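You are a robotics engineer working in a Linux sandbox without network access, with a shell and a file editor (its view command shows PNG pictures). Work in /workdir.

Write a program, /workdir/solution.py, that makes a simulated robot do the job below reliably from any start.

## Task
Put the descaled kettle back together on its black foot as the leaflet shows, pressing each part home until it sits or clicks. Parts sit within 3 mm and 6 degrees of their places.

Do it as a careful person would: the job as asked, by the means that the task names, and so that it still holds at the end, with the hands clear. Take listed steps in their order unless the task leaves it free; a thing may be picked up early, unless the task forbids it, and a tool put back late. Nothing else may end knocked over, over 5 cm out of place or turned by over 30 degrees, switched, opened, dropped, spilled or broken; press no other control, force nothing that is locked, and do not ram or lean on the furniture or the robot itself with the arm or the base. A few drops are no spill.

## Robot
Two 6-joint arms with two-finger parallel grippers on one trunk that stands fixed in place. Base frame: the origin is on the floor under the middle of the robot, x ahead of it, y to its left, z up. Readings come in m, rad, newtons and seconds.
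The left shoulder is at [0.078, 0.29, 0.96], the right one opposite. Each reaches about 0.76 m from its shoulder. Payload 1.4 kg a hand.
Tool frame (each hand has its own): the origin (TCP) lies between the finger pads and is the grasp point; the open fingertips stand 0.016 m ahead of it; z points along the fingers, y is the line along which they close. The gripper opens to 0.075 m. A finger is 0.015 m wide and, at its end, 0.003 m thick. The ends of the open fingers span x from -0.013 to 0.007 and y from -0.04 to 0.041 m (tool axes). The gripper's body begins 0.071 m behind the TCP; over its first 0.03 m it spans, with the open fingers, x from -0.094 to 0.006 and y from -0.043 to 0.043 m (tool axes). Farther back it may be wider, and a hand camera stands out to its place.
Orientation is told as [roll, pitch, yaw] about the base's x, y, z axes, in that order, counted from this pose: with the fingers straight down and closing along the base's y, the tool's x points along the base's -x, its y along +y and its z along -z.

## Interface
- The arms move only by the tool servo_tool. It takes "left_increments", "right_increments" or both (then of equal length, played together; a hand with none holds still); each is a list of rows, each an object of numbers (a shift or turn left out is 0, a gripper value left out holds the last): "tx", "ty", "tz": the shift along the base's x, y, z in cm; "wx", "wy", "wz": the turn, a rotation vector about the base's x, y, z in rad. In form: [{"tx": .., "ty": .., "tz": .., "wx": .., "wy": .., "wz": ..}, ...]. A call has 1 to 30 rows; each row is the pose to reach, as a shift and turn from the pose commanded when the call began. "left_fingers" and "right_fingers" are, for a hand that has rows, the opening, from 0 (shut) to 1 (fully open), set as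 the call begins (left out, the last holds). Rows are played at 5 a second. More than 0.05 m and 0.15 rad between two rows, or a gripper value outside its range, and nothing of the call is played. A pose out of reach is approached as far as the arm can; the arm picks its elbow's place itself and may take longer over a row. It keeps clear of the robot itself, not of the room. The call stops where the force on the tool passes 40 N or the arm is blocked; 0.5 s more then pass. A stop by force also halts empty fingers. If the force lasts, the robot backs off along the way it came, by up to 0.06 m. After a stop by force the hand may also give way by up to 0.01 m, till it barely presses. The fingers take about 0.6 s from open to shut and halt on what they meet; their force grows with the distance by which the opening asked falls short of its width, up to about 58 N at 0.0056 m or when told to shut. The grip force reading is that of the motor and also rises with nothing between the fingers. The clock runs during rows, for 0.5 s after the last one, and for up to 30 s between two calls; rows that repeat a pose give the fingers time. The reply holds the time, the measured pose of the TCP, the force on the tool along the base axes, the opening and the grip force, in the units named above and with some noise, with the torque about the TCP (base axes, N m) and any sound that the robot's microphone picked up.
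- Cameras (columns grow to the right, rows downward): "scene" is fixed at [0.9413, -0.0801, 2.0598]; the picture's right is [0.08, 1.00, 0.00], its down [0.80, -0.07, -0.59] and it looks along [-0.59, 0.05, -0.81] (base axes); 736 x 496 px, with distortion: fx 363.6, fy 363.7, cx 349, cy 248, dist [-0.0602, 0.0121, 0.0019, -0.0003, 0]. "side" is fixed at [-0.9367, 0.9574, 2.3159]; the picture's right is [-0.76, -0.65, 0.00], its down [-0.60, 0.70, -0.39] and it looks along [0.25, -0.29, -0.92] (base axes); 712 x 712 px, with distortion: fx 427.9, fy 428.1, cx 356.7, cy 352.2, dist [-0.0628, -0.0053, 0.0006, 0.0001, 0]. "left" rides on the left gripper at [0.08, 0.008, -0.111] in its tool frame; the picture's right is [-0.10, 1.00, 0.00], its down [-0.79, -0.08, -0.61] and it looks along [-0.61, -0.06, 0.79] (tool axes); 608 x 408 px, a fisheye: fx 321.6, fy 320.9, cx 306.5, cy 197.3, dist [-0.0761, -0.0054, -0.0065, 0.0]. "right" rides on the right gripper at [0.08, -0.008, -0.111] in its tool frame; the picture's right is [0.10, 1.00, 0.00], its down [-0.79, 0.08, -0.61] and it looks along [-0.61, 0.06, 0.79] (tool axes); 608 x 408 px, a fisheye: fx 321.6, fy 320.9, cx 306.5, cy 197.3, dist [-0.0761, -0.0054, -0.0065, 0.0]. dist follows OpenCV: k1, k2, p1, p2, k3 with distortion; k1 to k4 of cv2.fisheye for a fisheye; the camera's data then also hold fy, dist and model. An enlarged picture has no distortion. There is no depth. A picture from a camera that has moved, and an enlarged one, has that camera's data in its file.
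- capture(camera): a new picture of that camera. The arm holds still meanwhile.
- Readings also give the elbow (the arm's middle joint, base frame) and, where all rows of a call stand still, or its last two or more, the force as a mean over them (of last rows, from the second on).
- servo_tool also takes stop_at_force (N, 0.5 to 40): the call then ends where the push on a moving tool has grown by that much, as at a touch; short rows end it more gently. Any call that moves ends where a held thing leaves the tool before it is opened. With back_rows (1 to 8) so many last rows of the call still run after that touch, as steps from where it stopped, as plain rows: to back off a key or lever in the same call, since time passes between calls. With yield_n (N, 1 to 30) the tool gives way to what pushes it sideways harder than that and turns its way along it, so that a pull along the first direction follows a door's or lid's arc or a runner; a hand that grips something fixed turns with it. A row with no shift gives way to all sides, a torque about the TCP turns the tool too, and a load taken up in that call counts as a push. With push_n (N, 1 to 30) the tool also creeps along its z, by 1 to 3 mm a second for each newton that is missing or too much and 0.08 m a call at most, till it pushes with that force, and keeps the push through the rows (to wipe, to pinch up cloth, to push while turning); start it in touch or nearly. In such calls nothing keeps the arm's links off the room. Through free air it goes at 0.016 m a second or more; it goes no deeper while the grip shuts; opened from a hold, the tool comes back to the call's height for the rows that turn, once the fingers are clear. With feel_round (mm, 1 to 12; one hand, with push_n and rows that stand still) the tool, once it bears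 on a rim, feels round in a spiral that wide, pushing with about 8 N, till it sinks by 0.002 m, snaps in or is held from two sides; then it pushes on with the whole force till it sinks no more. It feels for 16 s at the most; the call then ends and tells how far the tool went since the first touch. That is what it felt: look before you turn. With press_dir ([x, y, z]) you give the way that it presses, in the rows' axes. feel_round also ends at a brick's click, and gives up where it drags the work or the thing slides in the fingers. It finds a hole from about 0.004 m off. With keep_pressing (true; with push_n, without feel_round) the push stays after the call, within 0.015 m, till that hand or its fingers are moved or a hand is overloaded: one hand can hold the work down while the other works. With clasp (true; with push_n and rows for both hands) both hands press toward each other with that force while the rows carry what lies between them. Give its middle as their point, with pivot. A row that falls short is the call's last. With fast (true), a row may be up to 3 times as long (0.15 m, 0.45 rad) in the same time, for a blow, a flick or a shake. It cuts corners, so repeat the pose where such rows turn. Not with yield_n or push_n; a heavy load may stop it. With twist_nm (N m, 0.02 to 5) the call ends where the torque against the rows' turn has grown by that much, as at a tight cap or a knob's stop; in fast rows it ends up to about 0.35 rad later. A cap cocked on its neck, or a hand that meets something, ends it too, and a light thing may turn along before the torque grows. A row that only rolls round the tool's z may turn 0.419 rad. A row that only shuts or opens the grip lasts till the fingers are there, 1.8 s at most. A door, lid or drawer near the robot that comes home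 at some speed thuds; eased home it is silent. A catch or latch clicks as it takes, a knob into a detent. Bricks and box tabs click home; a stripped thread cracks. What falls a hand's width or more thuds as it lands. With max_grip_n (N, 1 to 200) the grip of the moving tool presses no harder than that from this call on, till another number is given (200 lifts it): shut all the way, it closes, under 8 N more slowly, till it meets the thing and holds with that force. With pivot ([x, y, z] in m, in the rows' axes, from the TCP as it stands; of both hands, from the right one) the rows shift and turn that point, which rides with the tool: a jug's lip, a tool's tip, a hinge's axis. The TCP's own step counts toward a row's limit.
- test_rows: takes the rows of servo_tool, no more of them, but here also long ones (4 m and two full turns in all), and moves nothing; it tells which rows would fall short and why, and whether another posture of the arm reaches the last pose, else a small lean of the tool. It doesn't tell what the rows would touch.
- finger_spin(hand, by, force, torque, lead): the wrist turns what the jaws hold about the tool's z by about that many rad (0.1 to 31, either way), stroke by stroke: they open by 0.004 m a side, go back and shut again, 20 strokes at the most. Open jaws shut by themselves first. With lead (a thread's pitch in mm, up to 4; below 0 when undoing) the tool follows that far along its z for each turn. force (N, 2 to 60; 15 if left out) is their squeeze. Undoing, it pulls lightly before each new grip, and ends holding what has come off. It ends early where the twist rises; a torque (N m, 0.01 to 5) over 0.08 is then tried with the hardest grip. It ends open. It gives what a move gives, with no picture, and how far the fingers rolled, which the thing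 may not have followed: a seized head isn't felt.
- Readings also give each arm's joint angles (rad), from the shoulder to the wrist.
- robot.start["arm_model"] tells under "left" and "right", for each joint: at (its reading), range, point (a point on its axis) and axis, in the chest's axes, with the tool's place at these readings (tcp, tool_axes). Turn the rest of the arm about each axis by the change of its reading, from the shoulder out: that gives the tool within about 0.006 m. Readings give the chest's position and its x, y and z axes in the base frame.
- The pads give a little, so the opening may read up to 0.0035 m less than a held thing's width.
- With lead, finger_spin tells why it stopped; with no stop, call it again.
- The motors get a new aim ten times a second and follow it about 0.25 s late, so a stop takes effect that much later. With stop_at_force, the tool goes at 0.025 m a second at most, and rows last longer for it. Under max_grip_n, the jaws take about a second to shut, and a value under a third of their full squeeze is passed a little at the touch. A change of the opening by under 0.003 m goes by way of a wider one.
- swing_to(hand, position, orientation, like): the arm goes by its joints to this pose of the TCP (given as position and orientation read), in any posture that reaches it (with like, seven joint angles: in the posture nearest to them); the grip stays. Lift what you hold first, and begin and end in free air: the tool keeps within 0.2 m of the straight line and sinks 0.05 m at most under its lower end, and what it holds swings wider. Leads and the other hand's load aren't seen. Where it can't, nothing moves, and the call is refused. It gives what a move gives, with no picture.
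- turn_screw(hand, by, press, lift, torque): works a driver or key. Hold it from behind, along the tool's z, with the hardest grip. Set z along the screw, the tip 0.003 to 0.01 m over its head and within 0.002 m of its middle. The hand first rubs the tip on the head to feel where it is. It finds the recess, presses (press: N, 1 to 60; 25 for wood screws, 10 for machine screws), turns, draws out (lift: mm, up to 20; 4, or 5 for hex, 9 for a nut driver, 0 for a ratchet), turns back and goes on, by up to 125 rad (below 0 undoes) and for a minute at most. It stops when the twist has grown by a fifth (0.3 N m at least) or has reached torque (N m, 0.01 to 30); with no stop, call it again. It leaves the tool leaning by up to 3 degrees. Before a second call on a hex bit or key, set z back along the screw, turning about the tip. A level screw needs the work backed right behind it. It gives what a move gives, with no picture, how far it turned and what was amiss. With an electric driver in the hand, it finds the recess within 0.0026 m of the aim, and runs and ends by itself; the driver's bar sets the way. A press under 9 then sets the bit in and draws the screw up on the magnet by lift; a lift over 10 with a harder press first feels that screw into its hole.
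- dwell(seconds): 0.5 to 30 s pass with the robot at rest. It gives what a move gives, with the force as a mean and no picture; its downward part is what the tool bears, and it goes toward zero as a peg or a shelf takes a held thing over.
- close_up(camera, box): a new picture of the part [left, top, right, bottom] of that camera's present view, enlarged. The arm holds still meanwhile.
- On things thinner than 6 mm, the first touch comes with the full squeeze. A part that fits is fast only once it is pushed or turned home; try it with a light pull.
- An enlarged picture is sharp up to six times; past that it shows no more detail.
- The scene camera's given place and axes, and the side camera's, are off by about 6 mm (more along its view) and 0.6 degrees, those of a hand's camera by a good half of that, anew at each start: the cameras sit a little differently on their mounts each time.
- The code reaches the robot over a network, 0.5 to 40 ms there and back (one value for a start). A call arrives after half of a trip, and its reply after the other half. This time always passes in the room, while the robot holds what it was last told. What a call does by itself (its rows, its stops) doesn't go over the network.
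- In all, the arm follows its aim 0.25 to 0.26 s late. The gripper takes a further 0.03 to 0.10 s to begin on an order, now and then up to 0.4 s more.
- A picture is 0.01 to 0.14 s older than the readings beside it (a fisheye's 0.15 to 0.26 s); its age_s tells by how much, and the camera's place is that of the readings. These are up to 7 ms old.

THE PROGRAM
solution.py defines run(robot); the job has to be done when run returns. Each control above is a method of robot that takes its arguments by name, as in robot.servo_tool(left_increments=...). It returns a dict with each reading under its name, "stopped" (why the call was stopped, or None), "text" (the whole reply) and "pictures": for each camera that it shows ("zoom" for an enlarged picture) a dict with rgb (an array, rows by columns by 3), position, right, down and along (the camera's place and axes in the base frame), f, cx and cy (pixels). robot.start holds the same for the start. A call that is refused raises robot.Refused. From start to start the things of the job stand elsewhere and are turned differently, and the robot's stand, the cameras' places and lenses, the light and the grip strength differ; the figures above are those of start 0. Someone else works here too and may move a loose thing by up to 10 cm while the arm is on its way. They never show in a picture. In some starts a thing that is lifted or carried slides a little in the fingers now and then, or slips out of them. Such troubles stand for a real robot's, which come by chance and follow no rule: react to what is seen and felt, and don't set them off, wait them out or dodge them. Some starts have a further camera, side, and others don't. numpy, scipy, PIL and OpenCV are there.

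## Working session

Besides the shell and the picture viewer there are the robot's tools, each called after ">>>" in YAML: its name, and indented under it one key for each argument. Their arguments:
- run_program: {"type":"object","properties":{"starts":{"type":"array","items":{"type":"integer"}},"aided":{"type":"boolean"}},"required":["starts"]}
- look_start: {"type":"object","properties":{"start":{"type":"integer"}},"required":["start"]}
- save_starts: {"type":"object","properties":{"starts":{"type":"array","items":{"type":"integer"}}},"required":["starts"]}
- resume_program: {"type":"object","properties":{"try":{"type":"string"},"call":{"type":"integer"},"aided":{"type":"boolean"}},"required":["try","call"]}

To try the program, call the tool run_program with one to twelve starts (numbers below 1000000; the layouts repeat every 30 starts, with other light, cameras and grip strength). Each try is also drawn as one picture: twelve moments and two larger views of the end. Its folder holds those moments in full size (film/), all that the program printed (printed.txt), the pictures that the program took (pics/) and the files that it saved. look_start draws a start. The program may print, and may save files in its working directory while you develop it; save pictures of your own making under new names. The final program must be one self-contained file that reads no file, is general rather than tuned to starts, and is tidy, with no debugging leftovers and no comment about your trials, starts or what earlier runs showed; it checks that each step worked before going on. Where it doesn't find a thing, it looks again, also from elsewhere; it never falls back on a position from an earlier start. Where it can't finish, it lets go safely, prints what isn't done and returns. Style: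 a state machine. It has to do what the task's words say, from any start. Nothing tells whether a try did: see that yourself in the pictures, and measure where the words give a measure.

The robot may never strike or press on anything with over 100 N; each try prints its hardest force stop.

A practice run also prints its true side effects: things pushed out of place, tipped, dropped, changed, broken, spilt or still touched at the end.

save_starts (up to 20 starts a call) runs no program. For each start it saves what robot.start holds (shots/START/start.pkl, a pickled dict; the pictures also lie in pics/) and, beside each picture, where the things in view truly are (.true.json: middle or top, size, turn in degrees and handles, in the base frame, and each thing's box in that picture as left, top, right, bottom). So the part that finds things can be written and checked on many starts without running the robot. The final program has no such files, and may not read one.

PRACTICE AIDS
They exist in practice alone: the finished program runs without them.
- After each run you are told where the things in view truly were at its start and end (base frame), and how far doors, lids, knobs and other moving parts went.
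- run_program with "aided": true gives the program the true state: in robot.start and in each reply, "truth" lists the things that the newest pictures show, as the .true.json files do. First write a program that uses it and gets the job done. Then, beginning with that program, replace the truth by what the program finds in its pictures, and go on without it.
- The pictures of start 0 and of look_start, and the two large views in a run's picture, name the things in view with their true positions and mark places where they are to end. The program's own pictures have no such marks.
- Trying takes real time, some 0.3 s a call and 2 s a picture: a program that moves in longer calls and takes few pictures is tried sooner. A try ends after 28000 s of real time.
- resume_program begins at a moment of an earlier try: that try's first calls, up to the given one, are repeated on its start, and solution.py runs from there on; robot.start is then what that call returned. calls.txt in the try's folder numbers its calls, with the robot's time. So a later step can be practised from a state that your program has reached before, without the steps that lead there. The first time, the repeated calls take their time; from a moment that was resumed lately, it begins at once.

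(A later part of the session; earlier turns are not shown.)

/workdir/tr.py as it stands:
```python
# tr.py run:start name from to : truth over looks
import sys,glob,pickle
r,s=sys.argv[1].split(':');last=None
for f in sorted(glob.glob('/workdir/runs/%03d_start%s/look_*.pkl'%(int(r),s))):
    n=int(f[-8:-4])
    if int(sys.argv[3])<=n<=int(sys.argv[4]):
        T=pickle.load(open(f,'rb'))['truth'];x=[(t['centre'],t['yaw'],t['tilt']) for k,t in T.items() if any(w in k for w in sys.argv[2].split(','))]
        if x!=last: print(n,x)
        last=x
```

```bash
cd /workdir; sed -n 1,310p src/f_parts.py
```

```text
# ------------------------------------------------------------------- parts
# Each part is drawn as it sits in the kettle: z up from its lowest point, x toward the handle.

def foot_shape():
    shape = Shape(2).lathe("black", [(0, 0), (57.5, 0), (57.5, 36.5), (54.7, 36.5), (54.7, 45), (54.2, 46.7), (53.1, 46.7),
                                     (52.4, 36.5), (48, 36.5), (48, 11)])
    shape.mark("any", spokes(np.arange(72) * math.pi / 36) * 47.9 + EZ * 11, EZ).lathe("any", [(48, 11), (0, 11)])
    for side in (-1, 1):
        shape.lathe("any", [(3, 11), (3, 22.5), (1.8, 24.5), (0, 24.5)], (0, side * 31))
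        shape.hull("black", [(x, side * y, z) for x in (62, 90.8) for y, z in ((8.7, 36), (16, 36), (16, 50), (11.5, 50), (8.7, 45))])
    return shape.box("black", (48.5, 100.4), (-15.9, 15.9), (3.4, 36.5), 7.2).finish()


def block_shape():
    shape = Shape(1.2).box("grey", (-15, 15), (-39, 39), (0, 14))
    for side in (-1, 1):
        shape.bore(3.5, (0, side * 31, 14)).bore(8, (0, side * 14, 14))
        shape.bore(3.5, (0, side * 31, 0), -EZ).bore(8, (0, side * 14, 0), -EZ)
        shape.patch("brass", (side * 11.3, side * 13.8), (-20, 20), 14.3)
    return shape.finish()


def thermostat_shape():
    return Shape(0.8).rod("yellow", 9.5, 8, 18, bevels=(0, 1)).lathe("steel", [(0, 0), (6.5, 0), (7.5, 1.5), (7.5, 8)]).finish()


def plate_shape():
    coil = spokes(np.arange(13) * math.pi / 6)[:, :2] * 3.5 + (29, 5.8)
    shape = Shape(2).rod("steel", 51.5, 0, 2.4).lathe("copper", coil, smooth=True)
    shape.step = 1.2
    return shape.lathe("steel", [(9, 2.4), (9, 25), (8, 26), (0, 26)]).finish()


def seal_shape():
    return Shape(1.6).lathe("red", [(46.5, 0), (51.5, 0), (51.5, 16.7), (50.7, 18), (46.5, 18), (46.5, 0)]).finish()


def jug_shape():
    def spout(points):
        x, y, z = points.T / MM
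        bulge = np.exp(-(np.arctan2(y, -x) / 0.42) ** 2) * np.clip((z - 95) / 30, 0, 1) ** 2
        return points * (1 + np.outer((np.abs(np.hypot(x, y) - 56.5) < 2) * bulge * 4 / 57, (1, 1, 0)))

    shape = Shape(2).lathe("steel", [(55.5, 0), (57, 0), (57, 125), (55.5, 125), (55.5, 0)])
    shape.step = 1.4
    shape.box("black", (56, 105), (-8.1, 8.1), (0, 15), 3.2).bore(4.35, (95, 0, 15))
    shape.box("black", (56, 80), (-10, 10), (88, 103), 3).bore(4.35, (71, 0, 103))
    shape.rod("black", 10, 14, 44, (0, -70)).bore(7.9, (0, -70, 44))
    shape.rod("black", 9, 40, 70, (38, 0)).bore(6.85, (38, 0, 70))
    shape.box("black", (-49.3, -38.7), (-13.2, 13.2), (58, 62))
    for side in (-1, 1):
        shape.box("black", (-49.3, -38.7), (side * 13.2, side * 26), (58, 98))
        shape.patch("hole", (-46.7, -41.3), (side * 13.2, side * 17.8), 98)
    return shape.finish(spout)


def pipe_shape():
    return Shape(1).rod("cream", 5.5, 0, 70, bevels=(1, 1)).bore(3.5, (0, 0, 70)).finish()


def filter_shape():
    shape = Shape(1).box("cream", (-2, 2), (-17, 17), (0, 50)).box("cream", (2, 18), (-2, 2), (38, 50))
    for side in (-1, 1):
        shape.mark("grey", [(side * 2, y, z) for y, z in ((-13, 5), (13, 5), (13, 35), (-13, 35))], side * EX)
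    return shape.finish()


def gauge_shape():
    return Shape(1).rod("blue", 6.5, 0, 96, bevels=(1, 1)).finish()


def handle_shape():
    shape = Shape(1.4).box("black", (-9, 9), (-12, 12), (11.4, 101), 6).box("black", (-35, 11), (-14, 14), (99, 119), 5.3)
    for x, z in ((0, 0), (-24, 88)):
        shape.lathe("black", [(0, z), (3.1, z), (3.9, z + 1), (3.9, z + 11.4)], (x, 0))
    return shape.patch("hole", (-16.5, -3.5), (-5.5, 5.5), 119).finish()


def peg_corners(x, y, height):
    return [(a * (x - bevel), b * (y - bevel), z) for a in (-1, 1) for b in (-1, 1) for z, bevel in ((0, 1), (1, 0), (height, 0))]


def switch_shape():
    shape = Shape(0.9).box("slate", (-21, 21), (-12, 12), (9, 21), 3.1).hull("slate", peg_corners(6, 5, 9))
    return shape.bore(3.4, (-13, 0, 21)).patch("hole", (4.5, 13.5), (-4.5, 4.5), 21).finish()


def cap_shape():
    return Shape(0.7).box("red", (-11, 11), (-9.5, 9.5), (8, 17), 2.5).hull("red", peg_corners(4, 4, 8)).finish()


def lens_shape():
    return Shape(0.6).lathe("orange", [(0, 0), (2.3, 0), (3, 1), (3, 8), (6, 8), (6, 16.3), (4, 19), (0, 19)]).finish()


def lid_shape():
    shape = Shape(2).lathe("black", [(0, 0), (53.1, 0), (54.7, 8), (59.5, 8), (59.5, 12), (49, 12), (49, 4), (11, 4)])
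    shape.step = 1.2
    return shape.lathe("black", [(11, 4), (11, 16), (7, 16), (7, 28.8), (5.8, 30), (0, 30)]).finish()


def knob_shape():
    return Shape(1).rod("black", 15.8, 0, 21, bevels=(0, 1)).bore(7.5, (0, 0, 0), -EZ).finish()


# The parts come on two boards. One has holders: x, y, half length, half width and height.
BOARD = (160, 135, 8)
HOLDERS = {"cap": (-125, 95, 8.5, 8.5, 7), "lens": (-125, 25, 7.7, 7.7, 7), "near thermostat": (-125, -40, 12, 12, 7),
           "far thermostat": (-65, -40, 12, 12, 7), "switch": (-60, 25, 9.5, 10.5, 8), "filter": (-50, 100, 21.5, 6.5, 14),
           "pipe": (25, 100, 10, 10, 18), "gauge": (5, 40, 11, 11, 20), "handle": (110, 77, 16, 13.5, 36)}


def board_shape(holders=()):
    length, width, top = BOARD
    shape = Shape(5).box("wood", (-length, length), (-width, width), (0, top))
    shape.step = 1.6
    for x, y, a, b, height in holders:
        shape.box("wood", (x - a, x + a), (y - b, y + b), (top, top + height))
        shape.patch("hole", (x - a + 4, x + a - 4), (y - b + 4, y + b - 4), top + height)
    return shape.finish()


Pinch = namedtuple("Pinch", "point axis width penalty", defaults=[0.0])
Grasp = namedtuple("Grasp", "tool point width penalty")


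class Kind:
    """What is known of a sort of part.

    turns: how many turns about its z look alike; entry: mm from first touch to its seat;
    pinches: where it can be held; spots: where it can be pressed; drops: mm above its seat
    at which it may be let go to slide home; paint: the colour that gives it away; twins: turns
    (degrees) after which only details tell it from what it was; askew: the tilt (degrees) that it goes in with;
    catch: about what push (N) makes it click, if it does.
    """

    ROUND = 24
    PADS = (((0, 11), 0.5), ((-1, 7), 0.1), ((-2, 2), 0.0), ((-6, 7), 0.8), ((2.5, 12), 1.1), ((-3.5, 12), 1.0),
            ((0, 13.7), 1.6), ((4.2, 13.7), 2.4))

    def __init__(self, shape, paint, turns, entry, pinches, spots, drops=(0, 2, 4), steepest=180, pads=PADS, usual=np.s_[:1],
                 weight=0.2, approach=0, reversible=False, twins=(), askew=1.2, catch=0):
        self.shape, self.paint, self.turns, self.entry, self.askew, self.catch = shape, paint, turns, entry * MM, askew, catch
        self.weight, self.centre, self.approach = weight, shape.skin.mean(0), max(approach, entry + 12) * MM
        self.spots, self.drops = np.array(spots, float) * MM, np.array(drops) * MM
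        self.spins = np.array([upright(yaw=2 * math.pi * k / turns) for k in range(turns)])
        self.flips = [np.eye(4)] + [turned(np.eye(4), EX * math.pi, shape.middle)] * reversible
        self.twins = [turned(np.eye(4), np.multiply(twin, DEG), shape.middle * EZ) for twin in twins]
        self._take_grasps([grasp for pinch in pinches for grasp in self._grasps(pinch, steepest, pads)])
        self.tree, self.girth = cKDTree(shape.skin), np.median(np.ptp(shape.skin, axis=0)) / 2
        self.rests = self._rests()
        self.name, self.usual_rests = None, self.rests[usual]
        angles = [self._tipping_angle(rest) / DEG for rest in self.rests]
        self.steady_rests = [(rest, (20 / angle) ** 2) for rest, angle in zip(self.rests, angles) if angle > 10]

    def _grasps(self, pinch, steepest, pads):
        for side in (1, -1)[:1 if self.turns > 1 and not any(pinch.point[:2]) and not pinch.axis[2] else 2]:
            for lean in (np.add.outer((-180, -90, 0, 90), (10, 20, 27, 33, 38, 45, 52, 57, 63, 70, 80, 90))).ravel():
                y = side * pinch.axis
                z = rot(y * lean * DEG) @ (EX if pinch.axis[2] else -EZ)
                R = np.array([np.cross(y, z), y, z]).T
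                for (across, ahead), penalty in pads if abs(lean) <= steepest else ():
                    point = np.multiply(pinch.point, MM)
                    yield Grasp(pose(R, point - R @ (across, 0, ahead) * MM), point, pinch.width * MM, pinch.penalty + penalty)

    def variants(self, T):
        """The poses that look like T; a round part's first one has its x level."""
        if self.turns == self.ROUND and abs(T[2, 2]) < 0.999:
            T = T @ upright(yaw=math.atan2(-T[2, 0], T[2, 1]))
        return np.concatenate([T @ flip @ self.spins for flip in self.flips])

    def _take_grasps(self, grasps):
        self.grasps = grasps
        self.tools, _, self.widths, self.penalties = map(np.array, zip(*grasps))

    def with_holds(self, spurned, present):
        """The same kind, with the present grasp if there is one, and wary of grasps like some that have failed."""
        kind = copy.copy(self)
        kind._take_grasps(self.grasps + [present] * bool(present))
        unlike = np.linalg.norm((kind.tools - np.reshape(spurned, (-1, 1, 4, 4))) * (1, 1, 1, 150), axis=(2, 3))
        kind.wariness = 0.4 * np.exp(-unlike ** 2).sum(0)
        kind.penalties += kind.wariness
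        return kind

    def tipping_into(self, rest):
        """Poses with a side of the part level, from which it tips into a rest by itself."""
        for side in (EX, EY, -EX, -EY) if self.turns < self.ROUND else [unit(rest[2, :3] * (1, 1, 0))]:
            if 0.8 < rest[2, :3] @ side < 0.95:
                T = turned(rest, swing(rest[:3, :3] @ side, EZ), carry(rest, self.centre))
                yield shifted(T, -EZ * carry(T, self.shape.skin)[:, 2].min())

    def _tipping_angle(self, rest):
        points = carry(rest, np.vstack([self.shape.skin, self.shape.core])) - carry(rest, self.centre)
        depth = -points[:, 2].min()
        base = points[points[:, 2] < 0.6 * MM - depth] @ spokes(np.arange(16) * math.pi / 8).T
        return math.atan2(base.max(0).min(), depth)

    def _rests(self):
        """The ways it can lie on a level top at z = 0, standing first and then the steadiest."""
        shape = self.shape
        points = np.vstack([shape.skin, shape.core + shape.facing * shape.rounding[:, None]])
        planes = ConvexHull(points - self.centre).equations
        planes = planes[np.argsort(-planes[:, 3])]
        downs = []
        for down, height in zip(planes[:, :3], -planes[:, 3]):
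            if all((self.spins[:, :3, :3] @ other @ down).max() < 0.95 for other in downs):
                if (planes[:, :3] @ down * height + planes[:, 3]).max() < 1e-6:
                    downs.append(down)
        rotations = [rot(swing(down, -EZ)) for down in sorted(downs, key=lambda down: down[2] > -0.99)]
        return [pose(R, -np.r_[(R @ shape.middle)[:2], (points @ R[2]).min()]) for R in rotations]


def make_kinds():
    def circle(radius, z):
        return spokes((np.arange(6) + 0.5) * math.pi / 3) * radius + EZ * z

    round_, headings = Kind.ROUND, np.outer(range(12, 350, 6), EZ)
    deep, firm = [((-6, 2), 0.0)], [((-2, 2), 0.0), ((-1, 6), 0.0), ((-1, 8), 0.2), ((0, 9.5), 0.7), ((-5, 8), 0.8), ((0, 11), 1.6)]
    kinds = {
        "foot": Kind(foot_shape(), "black", 1, 0,
                     [Pinch(out * 52.7 + EZ * 31, out, 9.5) for out in spokes(np.arange(45, 330, 15) * DEG)],
                     [], steepest=50, pads=(((-1, 9), 0.0),), weight=1.2, twins=headings),
        "block": Kind(block_shape(), "grey", 2, 14,
                      [Pinch((0, y, z), EX, 30, y / 24) for y in (0, 12, 24) for z in (10, 4)] + [Pinch((5, 0, 7), EZ, 14, 1)],
                      [(0, 0, 14)], twins=[180 * EX]),
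        "thermostat": Kind(thermostat_shape(), "yellow", round_, 8,
                           [Pinch((0, 0, 15.5), EX, 19), Pinch((0, 0, 12.5), EX, 19, 0.3), Pinch((0, 0, 4), EX, 15, 0.5)],
                           [(0, 0, 18)], catch=7),
        "plate": Kind(plate_shape(), "copper", round_, 10, [Pinch((0, 0, 18), EX, 18)], [(0, 0, 26)], steepest=60, weight=1.2),
        "seal": Kind(seal_shape(), "red", round_, 7, [Pinch((49, 0, 14), EX, 5)], circle(49, 18), steepest=50),
        "jug": Kind(jug_shape(), "steel", 1, 11,
                    [Pinch(out * 56.2 + EZ * 116, out, 4) for out in spokes(np.r_[45:136:15, -135:-44:15] * DEG)],
                    circle(56.2, 125), steepest=50, pads=deep, weight=2, approach=31, twins=headings, askew=0.8, catch=8),
        "pipe": Kind(pipe_shape(), "cream", round_, 26,
                     [Pinch((0, 0, 65), EX, 11), Pinch((0, 0, 50), EX, 11, 0.5), Pinch((0, 0, 35), EX, 11, 0.5)],
                     [(0, 0, 70)], drops=(0, 8, 15), approach=91, reversible=True),
        "filter": Kind(filter_shape(), "cream", 1, 36,
                       [Pinch((0, 0, 45), EY, 34), Pinch((0, 0, 25), EY, 34, 0.5), Pinch((11, 0, 45), EY, 4, 0.5),
                        Pinch((0, 10, 25), EZ, 50, 1), Pinch((0, -10, 25), EZ, 50, 1),
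                        Pinch((0, 12, 15), EX, 4, 1), Pinch((0, -12, 15), EX, 4, 1)], [(3, 0, 50)], drops=(0, 12, 22),
                       usual=np.s_[2:5], approach=73),
        "gauge": Kind(gauge_shape(), "blue", round_, 26,
                      [Pinch((0, 0, 88), EX, 13), Pinch((0, 0, 70), EX, 13, 0.5), Pinch((0, 0, 50), EX, 13, 0.5)],
                      [(0, 0, 96)], reversible=True),
        "handle": Kind(handle_shape(), "black", 1, 11,
                       [Pinch((0, 0, z), axis, width, 0.3) for z in (35, 55, 75) for axis, width in ((EX, 18), (EY, 24))]
                       + [Pinch((-12, 0, 110), EY, 28), Pinch((-12, 0, 110), EX, 46, 0.3)], [(-22, 0, 119)],
                       pads=firm, usual=np.s_[:2], weight=0.6, askew=0.5, catch=4),
        "switch": Kind(switch_shape(), "slate", 1, 9,
                       [Pinch((0, 0, 16.5), EY, 24), Pinch((0, 0, 16.5), EX, 42, 0.4), Pinch((0, 0, 12), EY, 24, 0.3),
                        Pinch((0, 0, 12), EX, 42, 0.5), Pinch((0, 0, 4), EX, 12, 0.5), Pinch((0, 0, 4), EY, 10, 0.5)],
                       [(-2, 0, 21)], twins=[180 * EZ], catch=4),
        "cap": Kind(cap_shape(), "red", 2, 8,
                    [Pinch((0, 0, 14.3), EY, 19), Pinch((0, 0, 14.3), EX, 22), Pinch((0, 0, 10), EY, 19, 0.3),
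                     Pinch((0, 0, 10), EX, 22, 0.3), Pinch((0, 0, 2), EY, 8, 0.5), Pinch((0, 0, 2), EX, 8, 0.5)],
                    [(0, 0, 17)], twins=[90 * EZ], catch=7),
        "lens": Kind(lens_shape(), "orange", round_, 8, [Pinch((0, 0, 14.3), EX, 12), Pinch((0, 0, 10), EX, 12, 0.3)],
                     [(0, 0, 19)], catch=4),
        "lid": Kind(lid_shape(), "black", round_, 8, [Pinch((0, 0, 23), EX, 14), Pinch((0, 0, 11), EX, 22, 0.3)],
                    circle(35, 4), steepest=60, weight=0.6, catch=8),
        "knob": Kind(knob_shape(), "black", round_, 14, [Pinch((0, 0, 13), EX, 32), Pinch((0, 0, 6), EX, 32, 0.3)],
                     [(0, 0, 21)], twins=[180 * EX], catch=5),
    }
    for name, kind in kinds.items():
        kind.name = name
    return kinds


# The leaflet's steps: part, its kind, the part that it sits on, and where on that one (mm).
LEAFLET = [
    ("foot", "foot", None, None),
    ("control block", "block", "foot", (0, 0, 11.7)),
    ("first thermostat", "thermostat", "control block", (0, 14, 6)),
    ("second thermostat", "thermostat", "control block", (0, -14, 6)),
    ("heating plate", "plate", "foot", (0, 0, 37)),
    ("seal ring", "seal", "foot", (0, 0, 39.8)),
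    ("jug", "jug", "foot", (0, 0, 36.6)),
    ("steam pipe", "pipe", "jug", (38, 0, 44)),
    ("limescale filter", "filter", "jug", (-44, 0, 62)),
    ("water gauge", "gauge", "jug", (0, -70, 18)),
    ("handle", "handle", "jug", (95, 0, 4)),
    ("switch block", "switch", "handle", (-10, 0, 110)),
    ("rocker cap", "cap", "switch block", (9, 0, 13)),
    ("pilot lens", "lens", "switch block", (-13, 0, 13)),
    ("lid", "lid", "jug", (0, 0, 117.2)),
    ("knob", "knob", "lid", (0, 0, 16)),
]

# Cross-sections of a finger in the tool frame: z, its back (x), and its inner and outer face (y from the jaw).
FINGER = np.array([(16, -6.4, 0, 3), (-11.4, -30.4, 0.4, 7.8), (-48.6, -63.8, 2.1, 23.3)])
FINGER_FRONT = 6


def finger_shape(side):
    sections = [[(x, side * y, min(z, 15.4)) for x in (FINGER_FRONT - 0.6, back + 0.6) for y in (inner + 0.6, outer - 0.6)]
                for z, back, inner, outer in FINGER]
    shape = Shape(1.2).hull("black", sections[0] + sections[1], 0.6).hull("black", sections[1] + sections[2], 0.6)
    shape.step = 6
    shape.box("black", (-90, FINGER_FRONT), (side * 2.1, side * 24), (-68, -50))
    return shape.keep_edges(lambda p, t: (p[:, 2] > 15) | ((np.abs(t[:, 2]) > 0.3) & (p[:, 2] > -48) & (p[:, 0] > -45))).finish()


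def palm_shape():
    shape = Shape(4).box("black", (-88, -1), (-43, 43), (-86, -68)).rod("black", 28.5, -230, -86, (-44, 0))
    shape.box("black", (-90, -75), (-43, 43), (-68, -50))
    return shape.keep_edges(lambda p, t: (np.abs(t[:, 2]) > 0.3) & (np.abs(p[:, 2] + 128) < 13)).finish()
```

```bash
cd /workdir; cat lg.sh; sh lg.sh 025_start19 100 190 | cut -c1-190
```

```text
# lg.sh RUN from to : log lines between two call numbers
python3 - "$@" <<'P'
import sys,re,glob
f=glob.glob('/workdir/runs/%s*/log.txt'%sys.argv[1]);f=[x for x in f if x.endswith(sys.argv[1]+'/log.txt')] or f
a,b=int(sys.argv[2]),int(sys.argv[3]);n=0
for l in open(f[0]):
    m=re.search(r'(?:look|call|!!) (\d+)',l)
    if m: n=int(m[1])
    if a<=n<=b and not l.startswith(('Setback','  table')): print(re.sub(r' slop.* F',' F',l.rstrip()).replace('-0.0','0').replace('0.0 ','0 ').replace(' 0.',' .').replace('-0.','-.').replace('[0.','[.')[:170])
P
foot r0.2[0/7 0/4] pinch [-45.64 -26.35  31.  ] pad [-1.  .  9.] from [ .46 09  .74] to [ .4  02  .74] rise 12 call 100
  look 103 g0/3 .76 .93 .92 .00 free d [-.5 -.3 .1] [-.4 -.1 .1] F .2
  look 107 g0/2 .73 free d [.1 -.1 .0] [.2 .1 -.4] F 1.0
  grip 10 force 34
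  look 113 g1/3 .70 held d [-4.3 -.5 -.4] [.3 .1 4.4] F -4.0
  look 115 g0/3 .69 held d [0 0 .0] [0 0 0] F -.2
  bear 1: Fz 4.0 short [2.4 .1 1.6]
  look 120 g0/3 .75 .94 .00 .71 free d [1.5 -.8 1.0] [-.2 -.1 .0] F -2.1
== CHOOSE jug  call 125  t 291 cpu 165
jug l1.3[38/7 38/4] pinch [ 14.55 -54.29 116.  ] pad [-6. -.  2.] from [.64 .13 .75] to [ .4  02  .78] rise 31 call 127
  look 129 g1/3 .71 .78 .00 .46 free d [-.2 .1 .4] [2.1 -.1 -.3] F -.5
  look 135 g1/2 .75 free d [.7 -.7 -.2] [4.1 3.9 -1.8] F -.2
  grip 0 force 3
!! 144 the jug is not where it was thought to be < take take _see_held check_grip
== RECOVER jug  call 144  t 329 cpu 166
  look 150 g0/2 .73 .63 .73 1.00 free d [0 0 .0] [0 0 .0] F .0
  look 150 g1/3 .71 free d [5.1 -10.2 -.9] [-.9 2.2 -4.7] F .0
  look 150 g1/7 .71 free d [5.1 -10.2 -.9] [-.9 2.2 -4.7] F .0
== CHOOSE jug  call 155  t 356 cpu 168
jug l2.6[43/7 45/4] pinch [ 14.55 -54.29 116.  ] pad [-6.  .  2.] from [.66 .12 .75] to [ .4  02  .78] rise 31 call 157
  look 160 g1/3 .71 .00 .46 free d [1.5 -2.6 0] [-.1 -.5 -1.0] F -.9
  look 165 g1/2 .38 free d [1.4 -2.6 -.1] [-.7 .2 -1.5] F .3
  grip 0 force 2
!! 176 the jug is not where it was thought to be < take take _see_held check_grip
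== RECOVER jug  call 176  t 396 cpu 169
  search jug 1 .74 (array([.68, .1 , .75]), array([ .06, 06,  1.  ])) call 190
```

```bash
cd /workdir; cat w.py | head -40; python3 w.py 25:19:129 25:19:135 25:19:160 25:19:165 size=480 cols=2; python3 tr.py 25:19 jug 120 190
```

```text
# w.py run:n run:n ... [size= cols= crop= bare=]
exec(open('/workdir/dev.py').read())
o=dict(size=380,cols=5,crop=True,bare=False,g=.6,when='after');o.update({x.split('=')[0]:eval(x.split('=')[1]) for x in sys.argv[1:] if '=' in x});ims=[]
for x in sys.argv[1:]:
    if '=' in x: continue
    r,s,n=x.split(':');b,pics,bodies=load_look('%03d_start%s/'%(int(r),s),int(n),o['when'])
    for p in pics:
        im=draw(p,[] if o['bare'] else bodies,b.screens,size=o['size'],crop=o['crop'],g=o['g']);cv2.putText(im,s+':'+n,(4,16),0,.5,(0,0,255),2);ims.append(im)
cv2.imwrite('/tmp/a.png',tile(ims,min(o['cols'],len(ims)),(o['size'],)*2))
120 [([0.619, 0.141, 0.81], -174.0, 0)]
129 [([0.619, 0.139, 0.812], -175.0, 2)]
135 [([0.627, 0.133, 0.812], -176.0, 7)]
150 [([0.641, 0.122, 0.81], 179.0, 6)]
160 [([0.643, 0.121, 0.81], 178.0, 6)]
165 [([0.66, 0.111, 0.809], 172.0, 5)]
```

View /tmp/a.png

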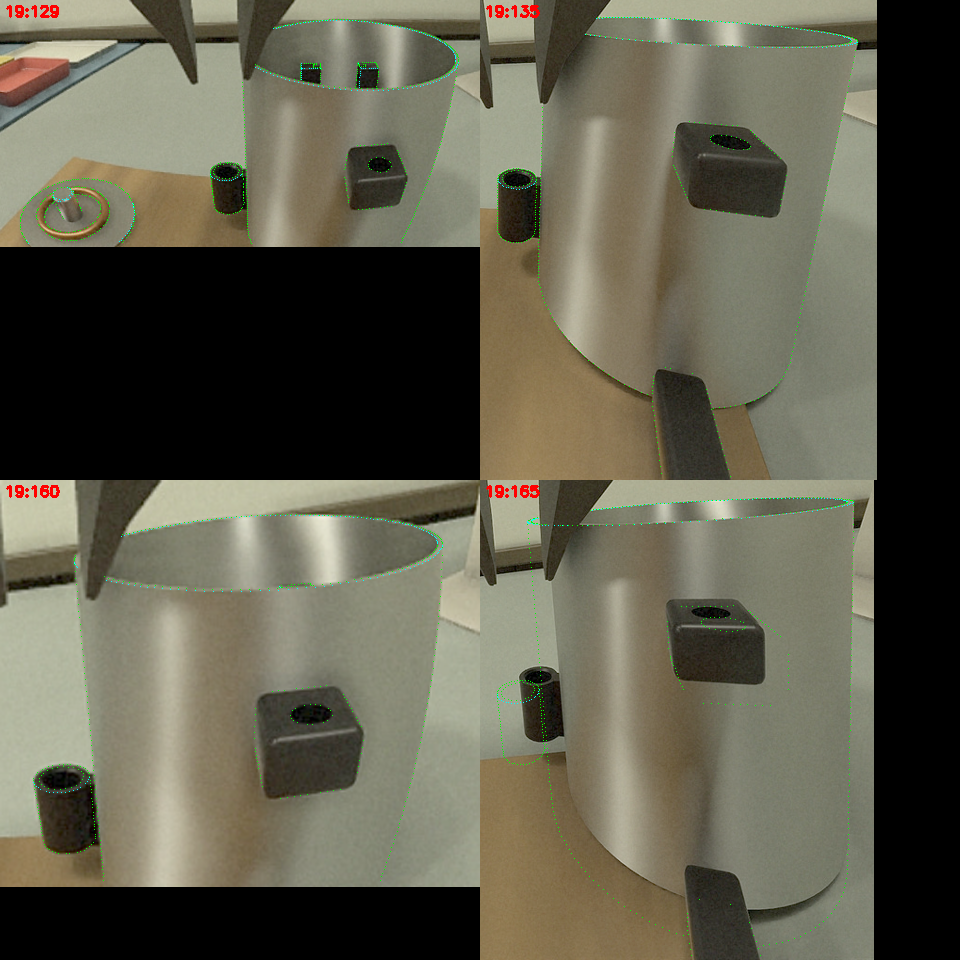

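```bash
cd /workdir; sh lg.sh 025_start11 232 300 | cut -c1-170; python3 tr.py 25:11 handle 262 285; python3 w.py 25:11:273 25:11:279 size=400 cols=3
```

```text
  look 232 g0/3 .82 .44 .74 .95 free d [1.3 3.1 -.3] [-.5 -4.9 .7] F -1.8
== CHOOSE handle  call 232  t 536 cpu 204
handle r3.1[50/7 38/4] pinch [ .  . 35.] pad [.  .  9.5] from [.53 .08 .75] to [.42 .04 .78] rise 23 call 235
  look 239 g0/3 .67 .43 .57 .00 free d [.2 -2.0 .7] [-.1 4.9 -.5] F 1.6
  look 243 g0/2 .68 free d [-.5 .3 .0] [.5 .1 .1] F 2.3
  grip 17.3 force 32
  look 251 g0/3 .76 held d [-.8 .1 -.4] [.1 0 -.4] F -2.4
== PUT_IN handle  call 251  t 576 cpu 207
  look 257 g0/3 .72 .77 .41 held d [-.7 .1 -.7] [0 -.5 .0] MISS [-1.2 3.2 26.3] [.3 .4 .0] F 1.8
  look 257 g0/11 .72 .77 .41 held d [-.7 .1 -.7] [0 -.5 .0] MISS [-1.2 3.2 26.3] [.3 .4 .0] F 1.8
  look 265 g0/3 .73 .79 .40 held d [0 .2 -.1] [-.2 0 .1] MISS [.5 -.1 13.9] [.2 0 -.3] F -1.1
  bear 0: Fz 1.3 short [-1.0 -.7 -.6]
  look 268 g0/3 .69 .78 .36 held d [-.2 -.1 0] [0 -.1 .1] MISS [-.9 -.3 3.4] [-.1 .1 .1] F 1.3
  bear 0: Fz .6 short [-.1 .2 .8]
== PRESS handle  call 271  t 625 cpu 213
  look 273 g0/4 .59 .72 .39 free d [-.3 -.2 -1.8] [-.4 .1 -1.2] MISS [0 -.4 1.5] [-.3 -.3 -1.2] F -2.5
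  look 279 g2/4 .77 .77 .67 free d [.7 1.3 -2.7] [4.9 .1 -15.5] MISS [-.8 .8 -1.2] [1.6 4.3 -16.7] F 1.4
!! 279 the handle is not in its seat < press run <genexpr> _press <genexpr> _poke _see
== RECOVER handle  call 279  t 642 cpu 215
== CHOOSE handle  call 283  t 662 cpu 215
handle r0.6[26/7 27/4] pinch [-12.   . 110.] pad [-2.  .  2.] from [.42 .05 .78] to [.42 .04 .78] rise 23 call 286
  look 289 g0/3 .68 .34 .73 .50 free d [1.0 .3 .4] [-.3 .8 -.4] F -1.8
  look 293 g0/2 .67 free d [0 -.7 .2] [.2 -.6 .2] F -1.1
  grip 27.4 force 31
  look 299 g0/3 .79 held d [-1.3 -.6 -.2] [.3 -.6 -.3] F -3.1
== PUT_IN handle  call 299  t 688 cpu 216
265 [([0.415, 0.036, 0.854], 64.0, 0)]
268 [([0.414, 0.035, 0.844], 64.0, 0)]
273 [([0.414, 0.036, 0.842], 64.0, 0)]
279 [([0.416, 0.035, 0.841], 48.0, 5)]
```

View /tmp/a.png

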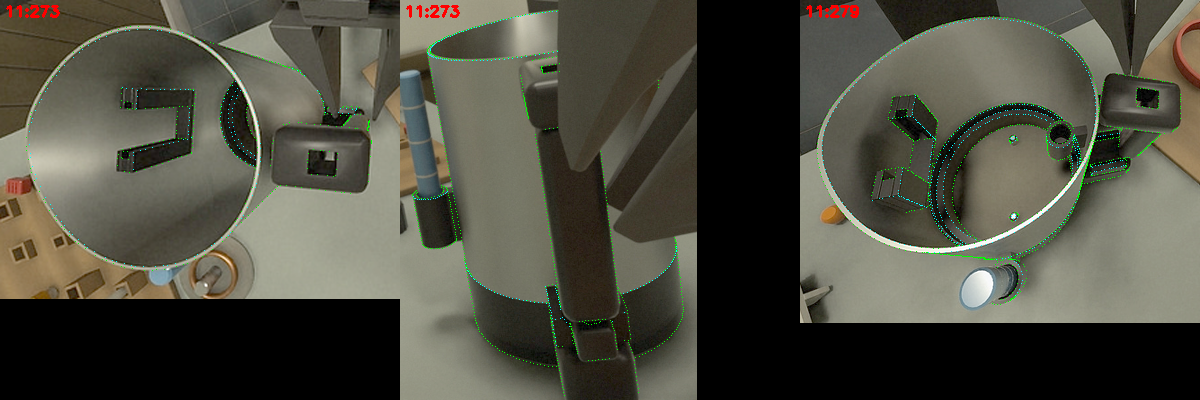

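```bash
cd /workdir; sh lg.sh 025_start10 212 250 | cut -c1-150; echo ...; sh lg.sh 025_start10 322 365 | cut -c1-150; echo ...; sh lg.sh 025_start10 444 470 | cut -c1-150;  echo ...; sh lg.sh 025_start10 585 606 | cut -c1-150
```

```text
handle r3.7[37/7 52/4] pinch [ .  . 35.] pad [.  .  9.5] from [.54 .08 .75] to [.42 .07 .78] rise 23 call 214
  look 217 g0/3 .72 .30 .55 .44 free d [.5 .9 .1] [-.9 2.6 .1] F 1.6
  look 223 g0/2 .63 free d [-.2 -.1 .1] [.7 .1 .1] F .3
  grip 17.3 force 33
  look 229 g0/3 .72 held d [-.8 -.1 -.5] [.4 -.2 .1] F -1.6
== PUT_IN handle  call 229  t 498 cpu 237
   [230] stopped in row 7 (right hand): the held thing left the tool; the commanded pose is now the measured one
!! 230 the right arm was stopped: stopped in row 7 (right hand): the held thing left the tool; the commanded pose is now the measured one < put_in bri
== RECOVER handle  call 230  t 503 cpu 239
  look 237 g0/2 .42 .47 .33 .67 free d [0 0 .0] [0 0 .0] F -.2
  look 237 g1/3 .81 free d [-7.5 7.1 -.6] [-.8 -.4 .9] F -.2
  look 237 g1/7 .81 free d [-7.5 7.1 -.6] [-.8 -.4 .9] F -.2
== CHOOSE handle  call 237  t 522 cpu 240
handle r2.4[36/7 57/4] pinch [ .  . 35.] pad [-2.  .  2.] from [.53 .09 .76] to [.42 .07 .78] rise 23 call 241
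  look 245 g2/3 .58 .32 .55 .41 free d [8.0 -3.7 -.2] [1.9 6.0 -3.1] F .3
  look 248 g0/2 .62 free d [-1.4 .5 -3.7] [-4.9 .5 1.5] F .9
!! 248 the right arm cannot reach that far < take take settle glide line_to
== RECOVER handle  call 248  t 547 cpu 241
== CHOOSE handle  call 250  t 558 cpu 241
...
  look 323 g0/3 .35 .69 .43 .44 free d [-1.3 -.6 0] [-.6 -.7 -.6] F -1.8
  look 323 g0/7 .35 .69 .43 .44 free d [-1.3 -.6 0] [-.6 -.7 -.6] F -1.8
== CHOOSE switch block  call 323  t 727 cpu 266
switch block r1.3[5/7 27/4] pinch [ .   .  16.5] pad [ .  . 11.] from [ .27 09  .74] to [.41 .06 .89] rise 19 call 327
  look 330 g2/3 .47 .39 .44 .00 free d [-3.0 6.2 -.5] [.7 .4 1.6] F -1.8
  look 330 g2/7 .47 .39 .44 .00 free d [-3.0 6.2 -.5] [.7 .4 1.6] F -1.8
  look 331 g0/2 .32 free d [2.1 .1 -1.0] [1.4 -4.8 -.2] F -1.8
  look 335 g0/2 .38 free d [.2 -.5 -.3] [-4.0 -1.5 -.1] F 2.0
  grip 23.5 force 32
  look 341 g2/3 .45 held d [-11.3 -1.0 5.7] [4.1 -30.8 -1.2] F -2.3
  look 341 g6/7 .67 held d [-6.6 -.5 .7] [2.5 -27.9 -1.0] F -2.3
!! 341 the switch block has slid in the fingers < take take _see_held _check_hold
== RECOVER switch block  call 341  t 760 cpu 268
== CHOOSE switch block  call 342  t 762 cpu 268
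switch block r1.1[None 34/7] pinch [ 1.48 -.65 25.94] pad [. . .] from [ .28 09  .76] to [ .28 08  .74] rise 22 call 342
  look 344 g0/3 .72 held d [.2 0 -.2] [-.2 .1 .0] F .3
  look 344 g0/7 .72 held d [.2 0 -.2] [-.2 .1 .0] F .3
  bear 1: Fz 6.0 short [-.5 .1 3.0]
  look 351 g2/3 .64 .42 .25 .00 free d [-2.7 5.5 .4] [-4.3 -1.0 1.1] F -1.5
== CHOOSE switch block  call 351  t 787 cpu 276
switch block r2.8[9/7 20/4] pinch [ .   .  16.5] pad [-.  . 11.] from [ .28 08  .74] to [.41 .06 .89] rise 21 call 355
  look 357 g0/3 .42 .37 .46 .00 free d [-.4 1.7 -.4] [2.3 .6 .0] F -3.0
  look 357 g0/7 .42 .37 .46 .00 free d [-.4 1.7 -.4] [2.3 .6 .0] F -3.0
  look 358 g1/2 .41 free d [.4 .5 -.7] [-10.6 -2.1 -.3] F -3.0
  look 362 g1/2 .65 free d [.4 -2.0 -.9] [-18.3 -2.8 -1.1] F 1.4
!! 362 the right arm cannot reach that far < take take settle glide line_to
== RECOVER switch block  call 362  t 802 cpu 278
== CHOOSE switch block  call 364  t 811 cpu 279
...
  look 444 g0/4 .83 .56 .34 .04 free d [-.3 .2 -.5] [-.1 .1 -.2] MISS [-.3 0 1.0] [-.1 -.1 -2.5] F -2.3
== CHOOSE rocker cap  call 444  t 978 cpu 304
rocker cap r1.8[32/7 33/4] pinch [ .   .  14.3] pad [-.  . 11.] from [ .36 -.44  .74] to [.42 .07 .91] rise 16 call 448
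  look 453 g0/3 .80 .38 .00 .52 free d [.1 -.6 .0] [-.8 -.8 .5] F .8
  look 454 g0/2 .96 free d [.6 -1.0 0] [-1.7 -2.6 .6] F .8
  look 457 g0/2 .50 free d [0 .3 0] [3.4 -.5 .3] F -.1
  grip 18.4 force 31
  look 462 g2/3 .62 held d [-5.4 .8 6.7] [-1.8 -1.5 -.2] F -2.5
!! 462 the rocker cap has slid in the fingers < take take _see_held _check_hold
== RECOVER rocker cap  call 462  t 1015 cpu 305
== CHOOSE rocker cap  call 463  t 1016 cpu 305
rocker cap r1.0[None 31/4] pinch [-12.9    .11  26.53] pad [. . .] from [ .36 -.45  .76] to [.42 .07 .91] rise 20 call 463
== PUT_IN rocker cap  call 463  t 1016 cpu 305
  look 468 g2/3 .91 .83 .64 .38 held d [4.3 -.5 -7.9] [1.7 -1.8 -.3] MISS [-4.4 -6.5 28.9] [.7 -2.3 -1.0] F -1.3
!! 468 the rocker cap has slid in the fingers < put_in bring _see _check_hold
== RECOVER rocker cap  call 468  t 1035 cpu 306
== CHOOSE rocker cap  call 470  t 1043 cpu 307
rocker cap r2.6[None 30/4] pinch [-4.41 -.29 22.22] pad [. . .] from [.41 .06 .94] to [.42 .07 .91] rise 16 call 470
== PUT_IN rocker cap  call 470  t 1043 cpu 307
...
  look 585 g0/4 .84 .68 .66 .47 free d [-.1 -.1 -.7] [-.1 .8 .0] MISS [0 -.1 .5] [-1.8 .6 .0] F -1.5
== CHOOSE lid  call 585  t 1286 cpu 341
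lid r0.9[20/7 20/4] pinch [ .  . 23.] pad [ .  . 11.] from [ .51 -.35  .75] to [ .38 02  .9 ] rise 20 call 589
  look 594 g0/3 .64 .59 .00 free d [.5 .1 .3] [.4 -.3 .0] F .4
  look 597 g0/2 .55 free d [-.3 -.1 .1] [0 -.1 -.1] F 1.2
  grip 20.7 force 33
  look 603 g0/3 .65 .61 .00 free d [.1 .3 .1] [.1 0 .0] F -1.6
!! 603 the fingers missed the lid < take take
== RECOVER lid  call 603  t 1322 cpu 343
== CHOOSE lid  call 604  t 1329 cpu 343
```

```bash
cd /workdir; python3 w.py 25:10:245 25:10:248 25:10:323 25:10:330 25:10:331 25:10:335 25:10:341 25:10:358 25:10:362 25:10:454 25:10:457 25:10:462 25:10:468 25:10:597 size=330 cols=5; python3 tr.py 25:10 switch 300 365
```

```text
300 [([0.529, -0.105, 0.75], -129.0, 0)]
315 [([0.531, -0.105, 0.776], -129.0, 1)]
318 [([0.285, -0.093, 0.772], -61.0, 33)]
323 [([0.282, -0.088, 0.75], -61.0, 0)]
341 [([0.282, -0.089, 0.772], -59.0, 1)]
344 [([0.283, -0.094, 0.769], -81.0, 33)]
351 [([0.285, -0.087, 0.75], -80.0, 0)]
```

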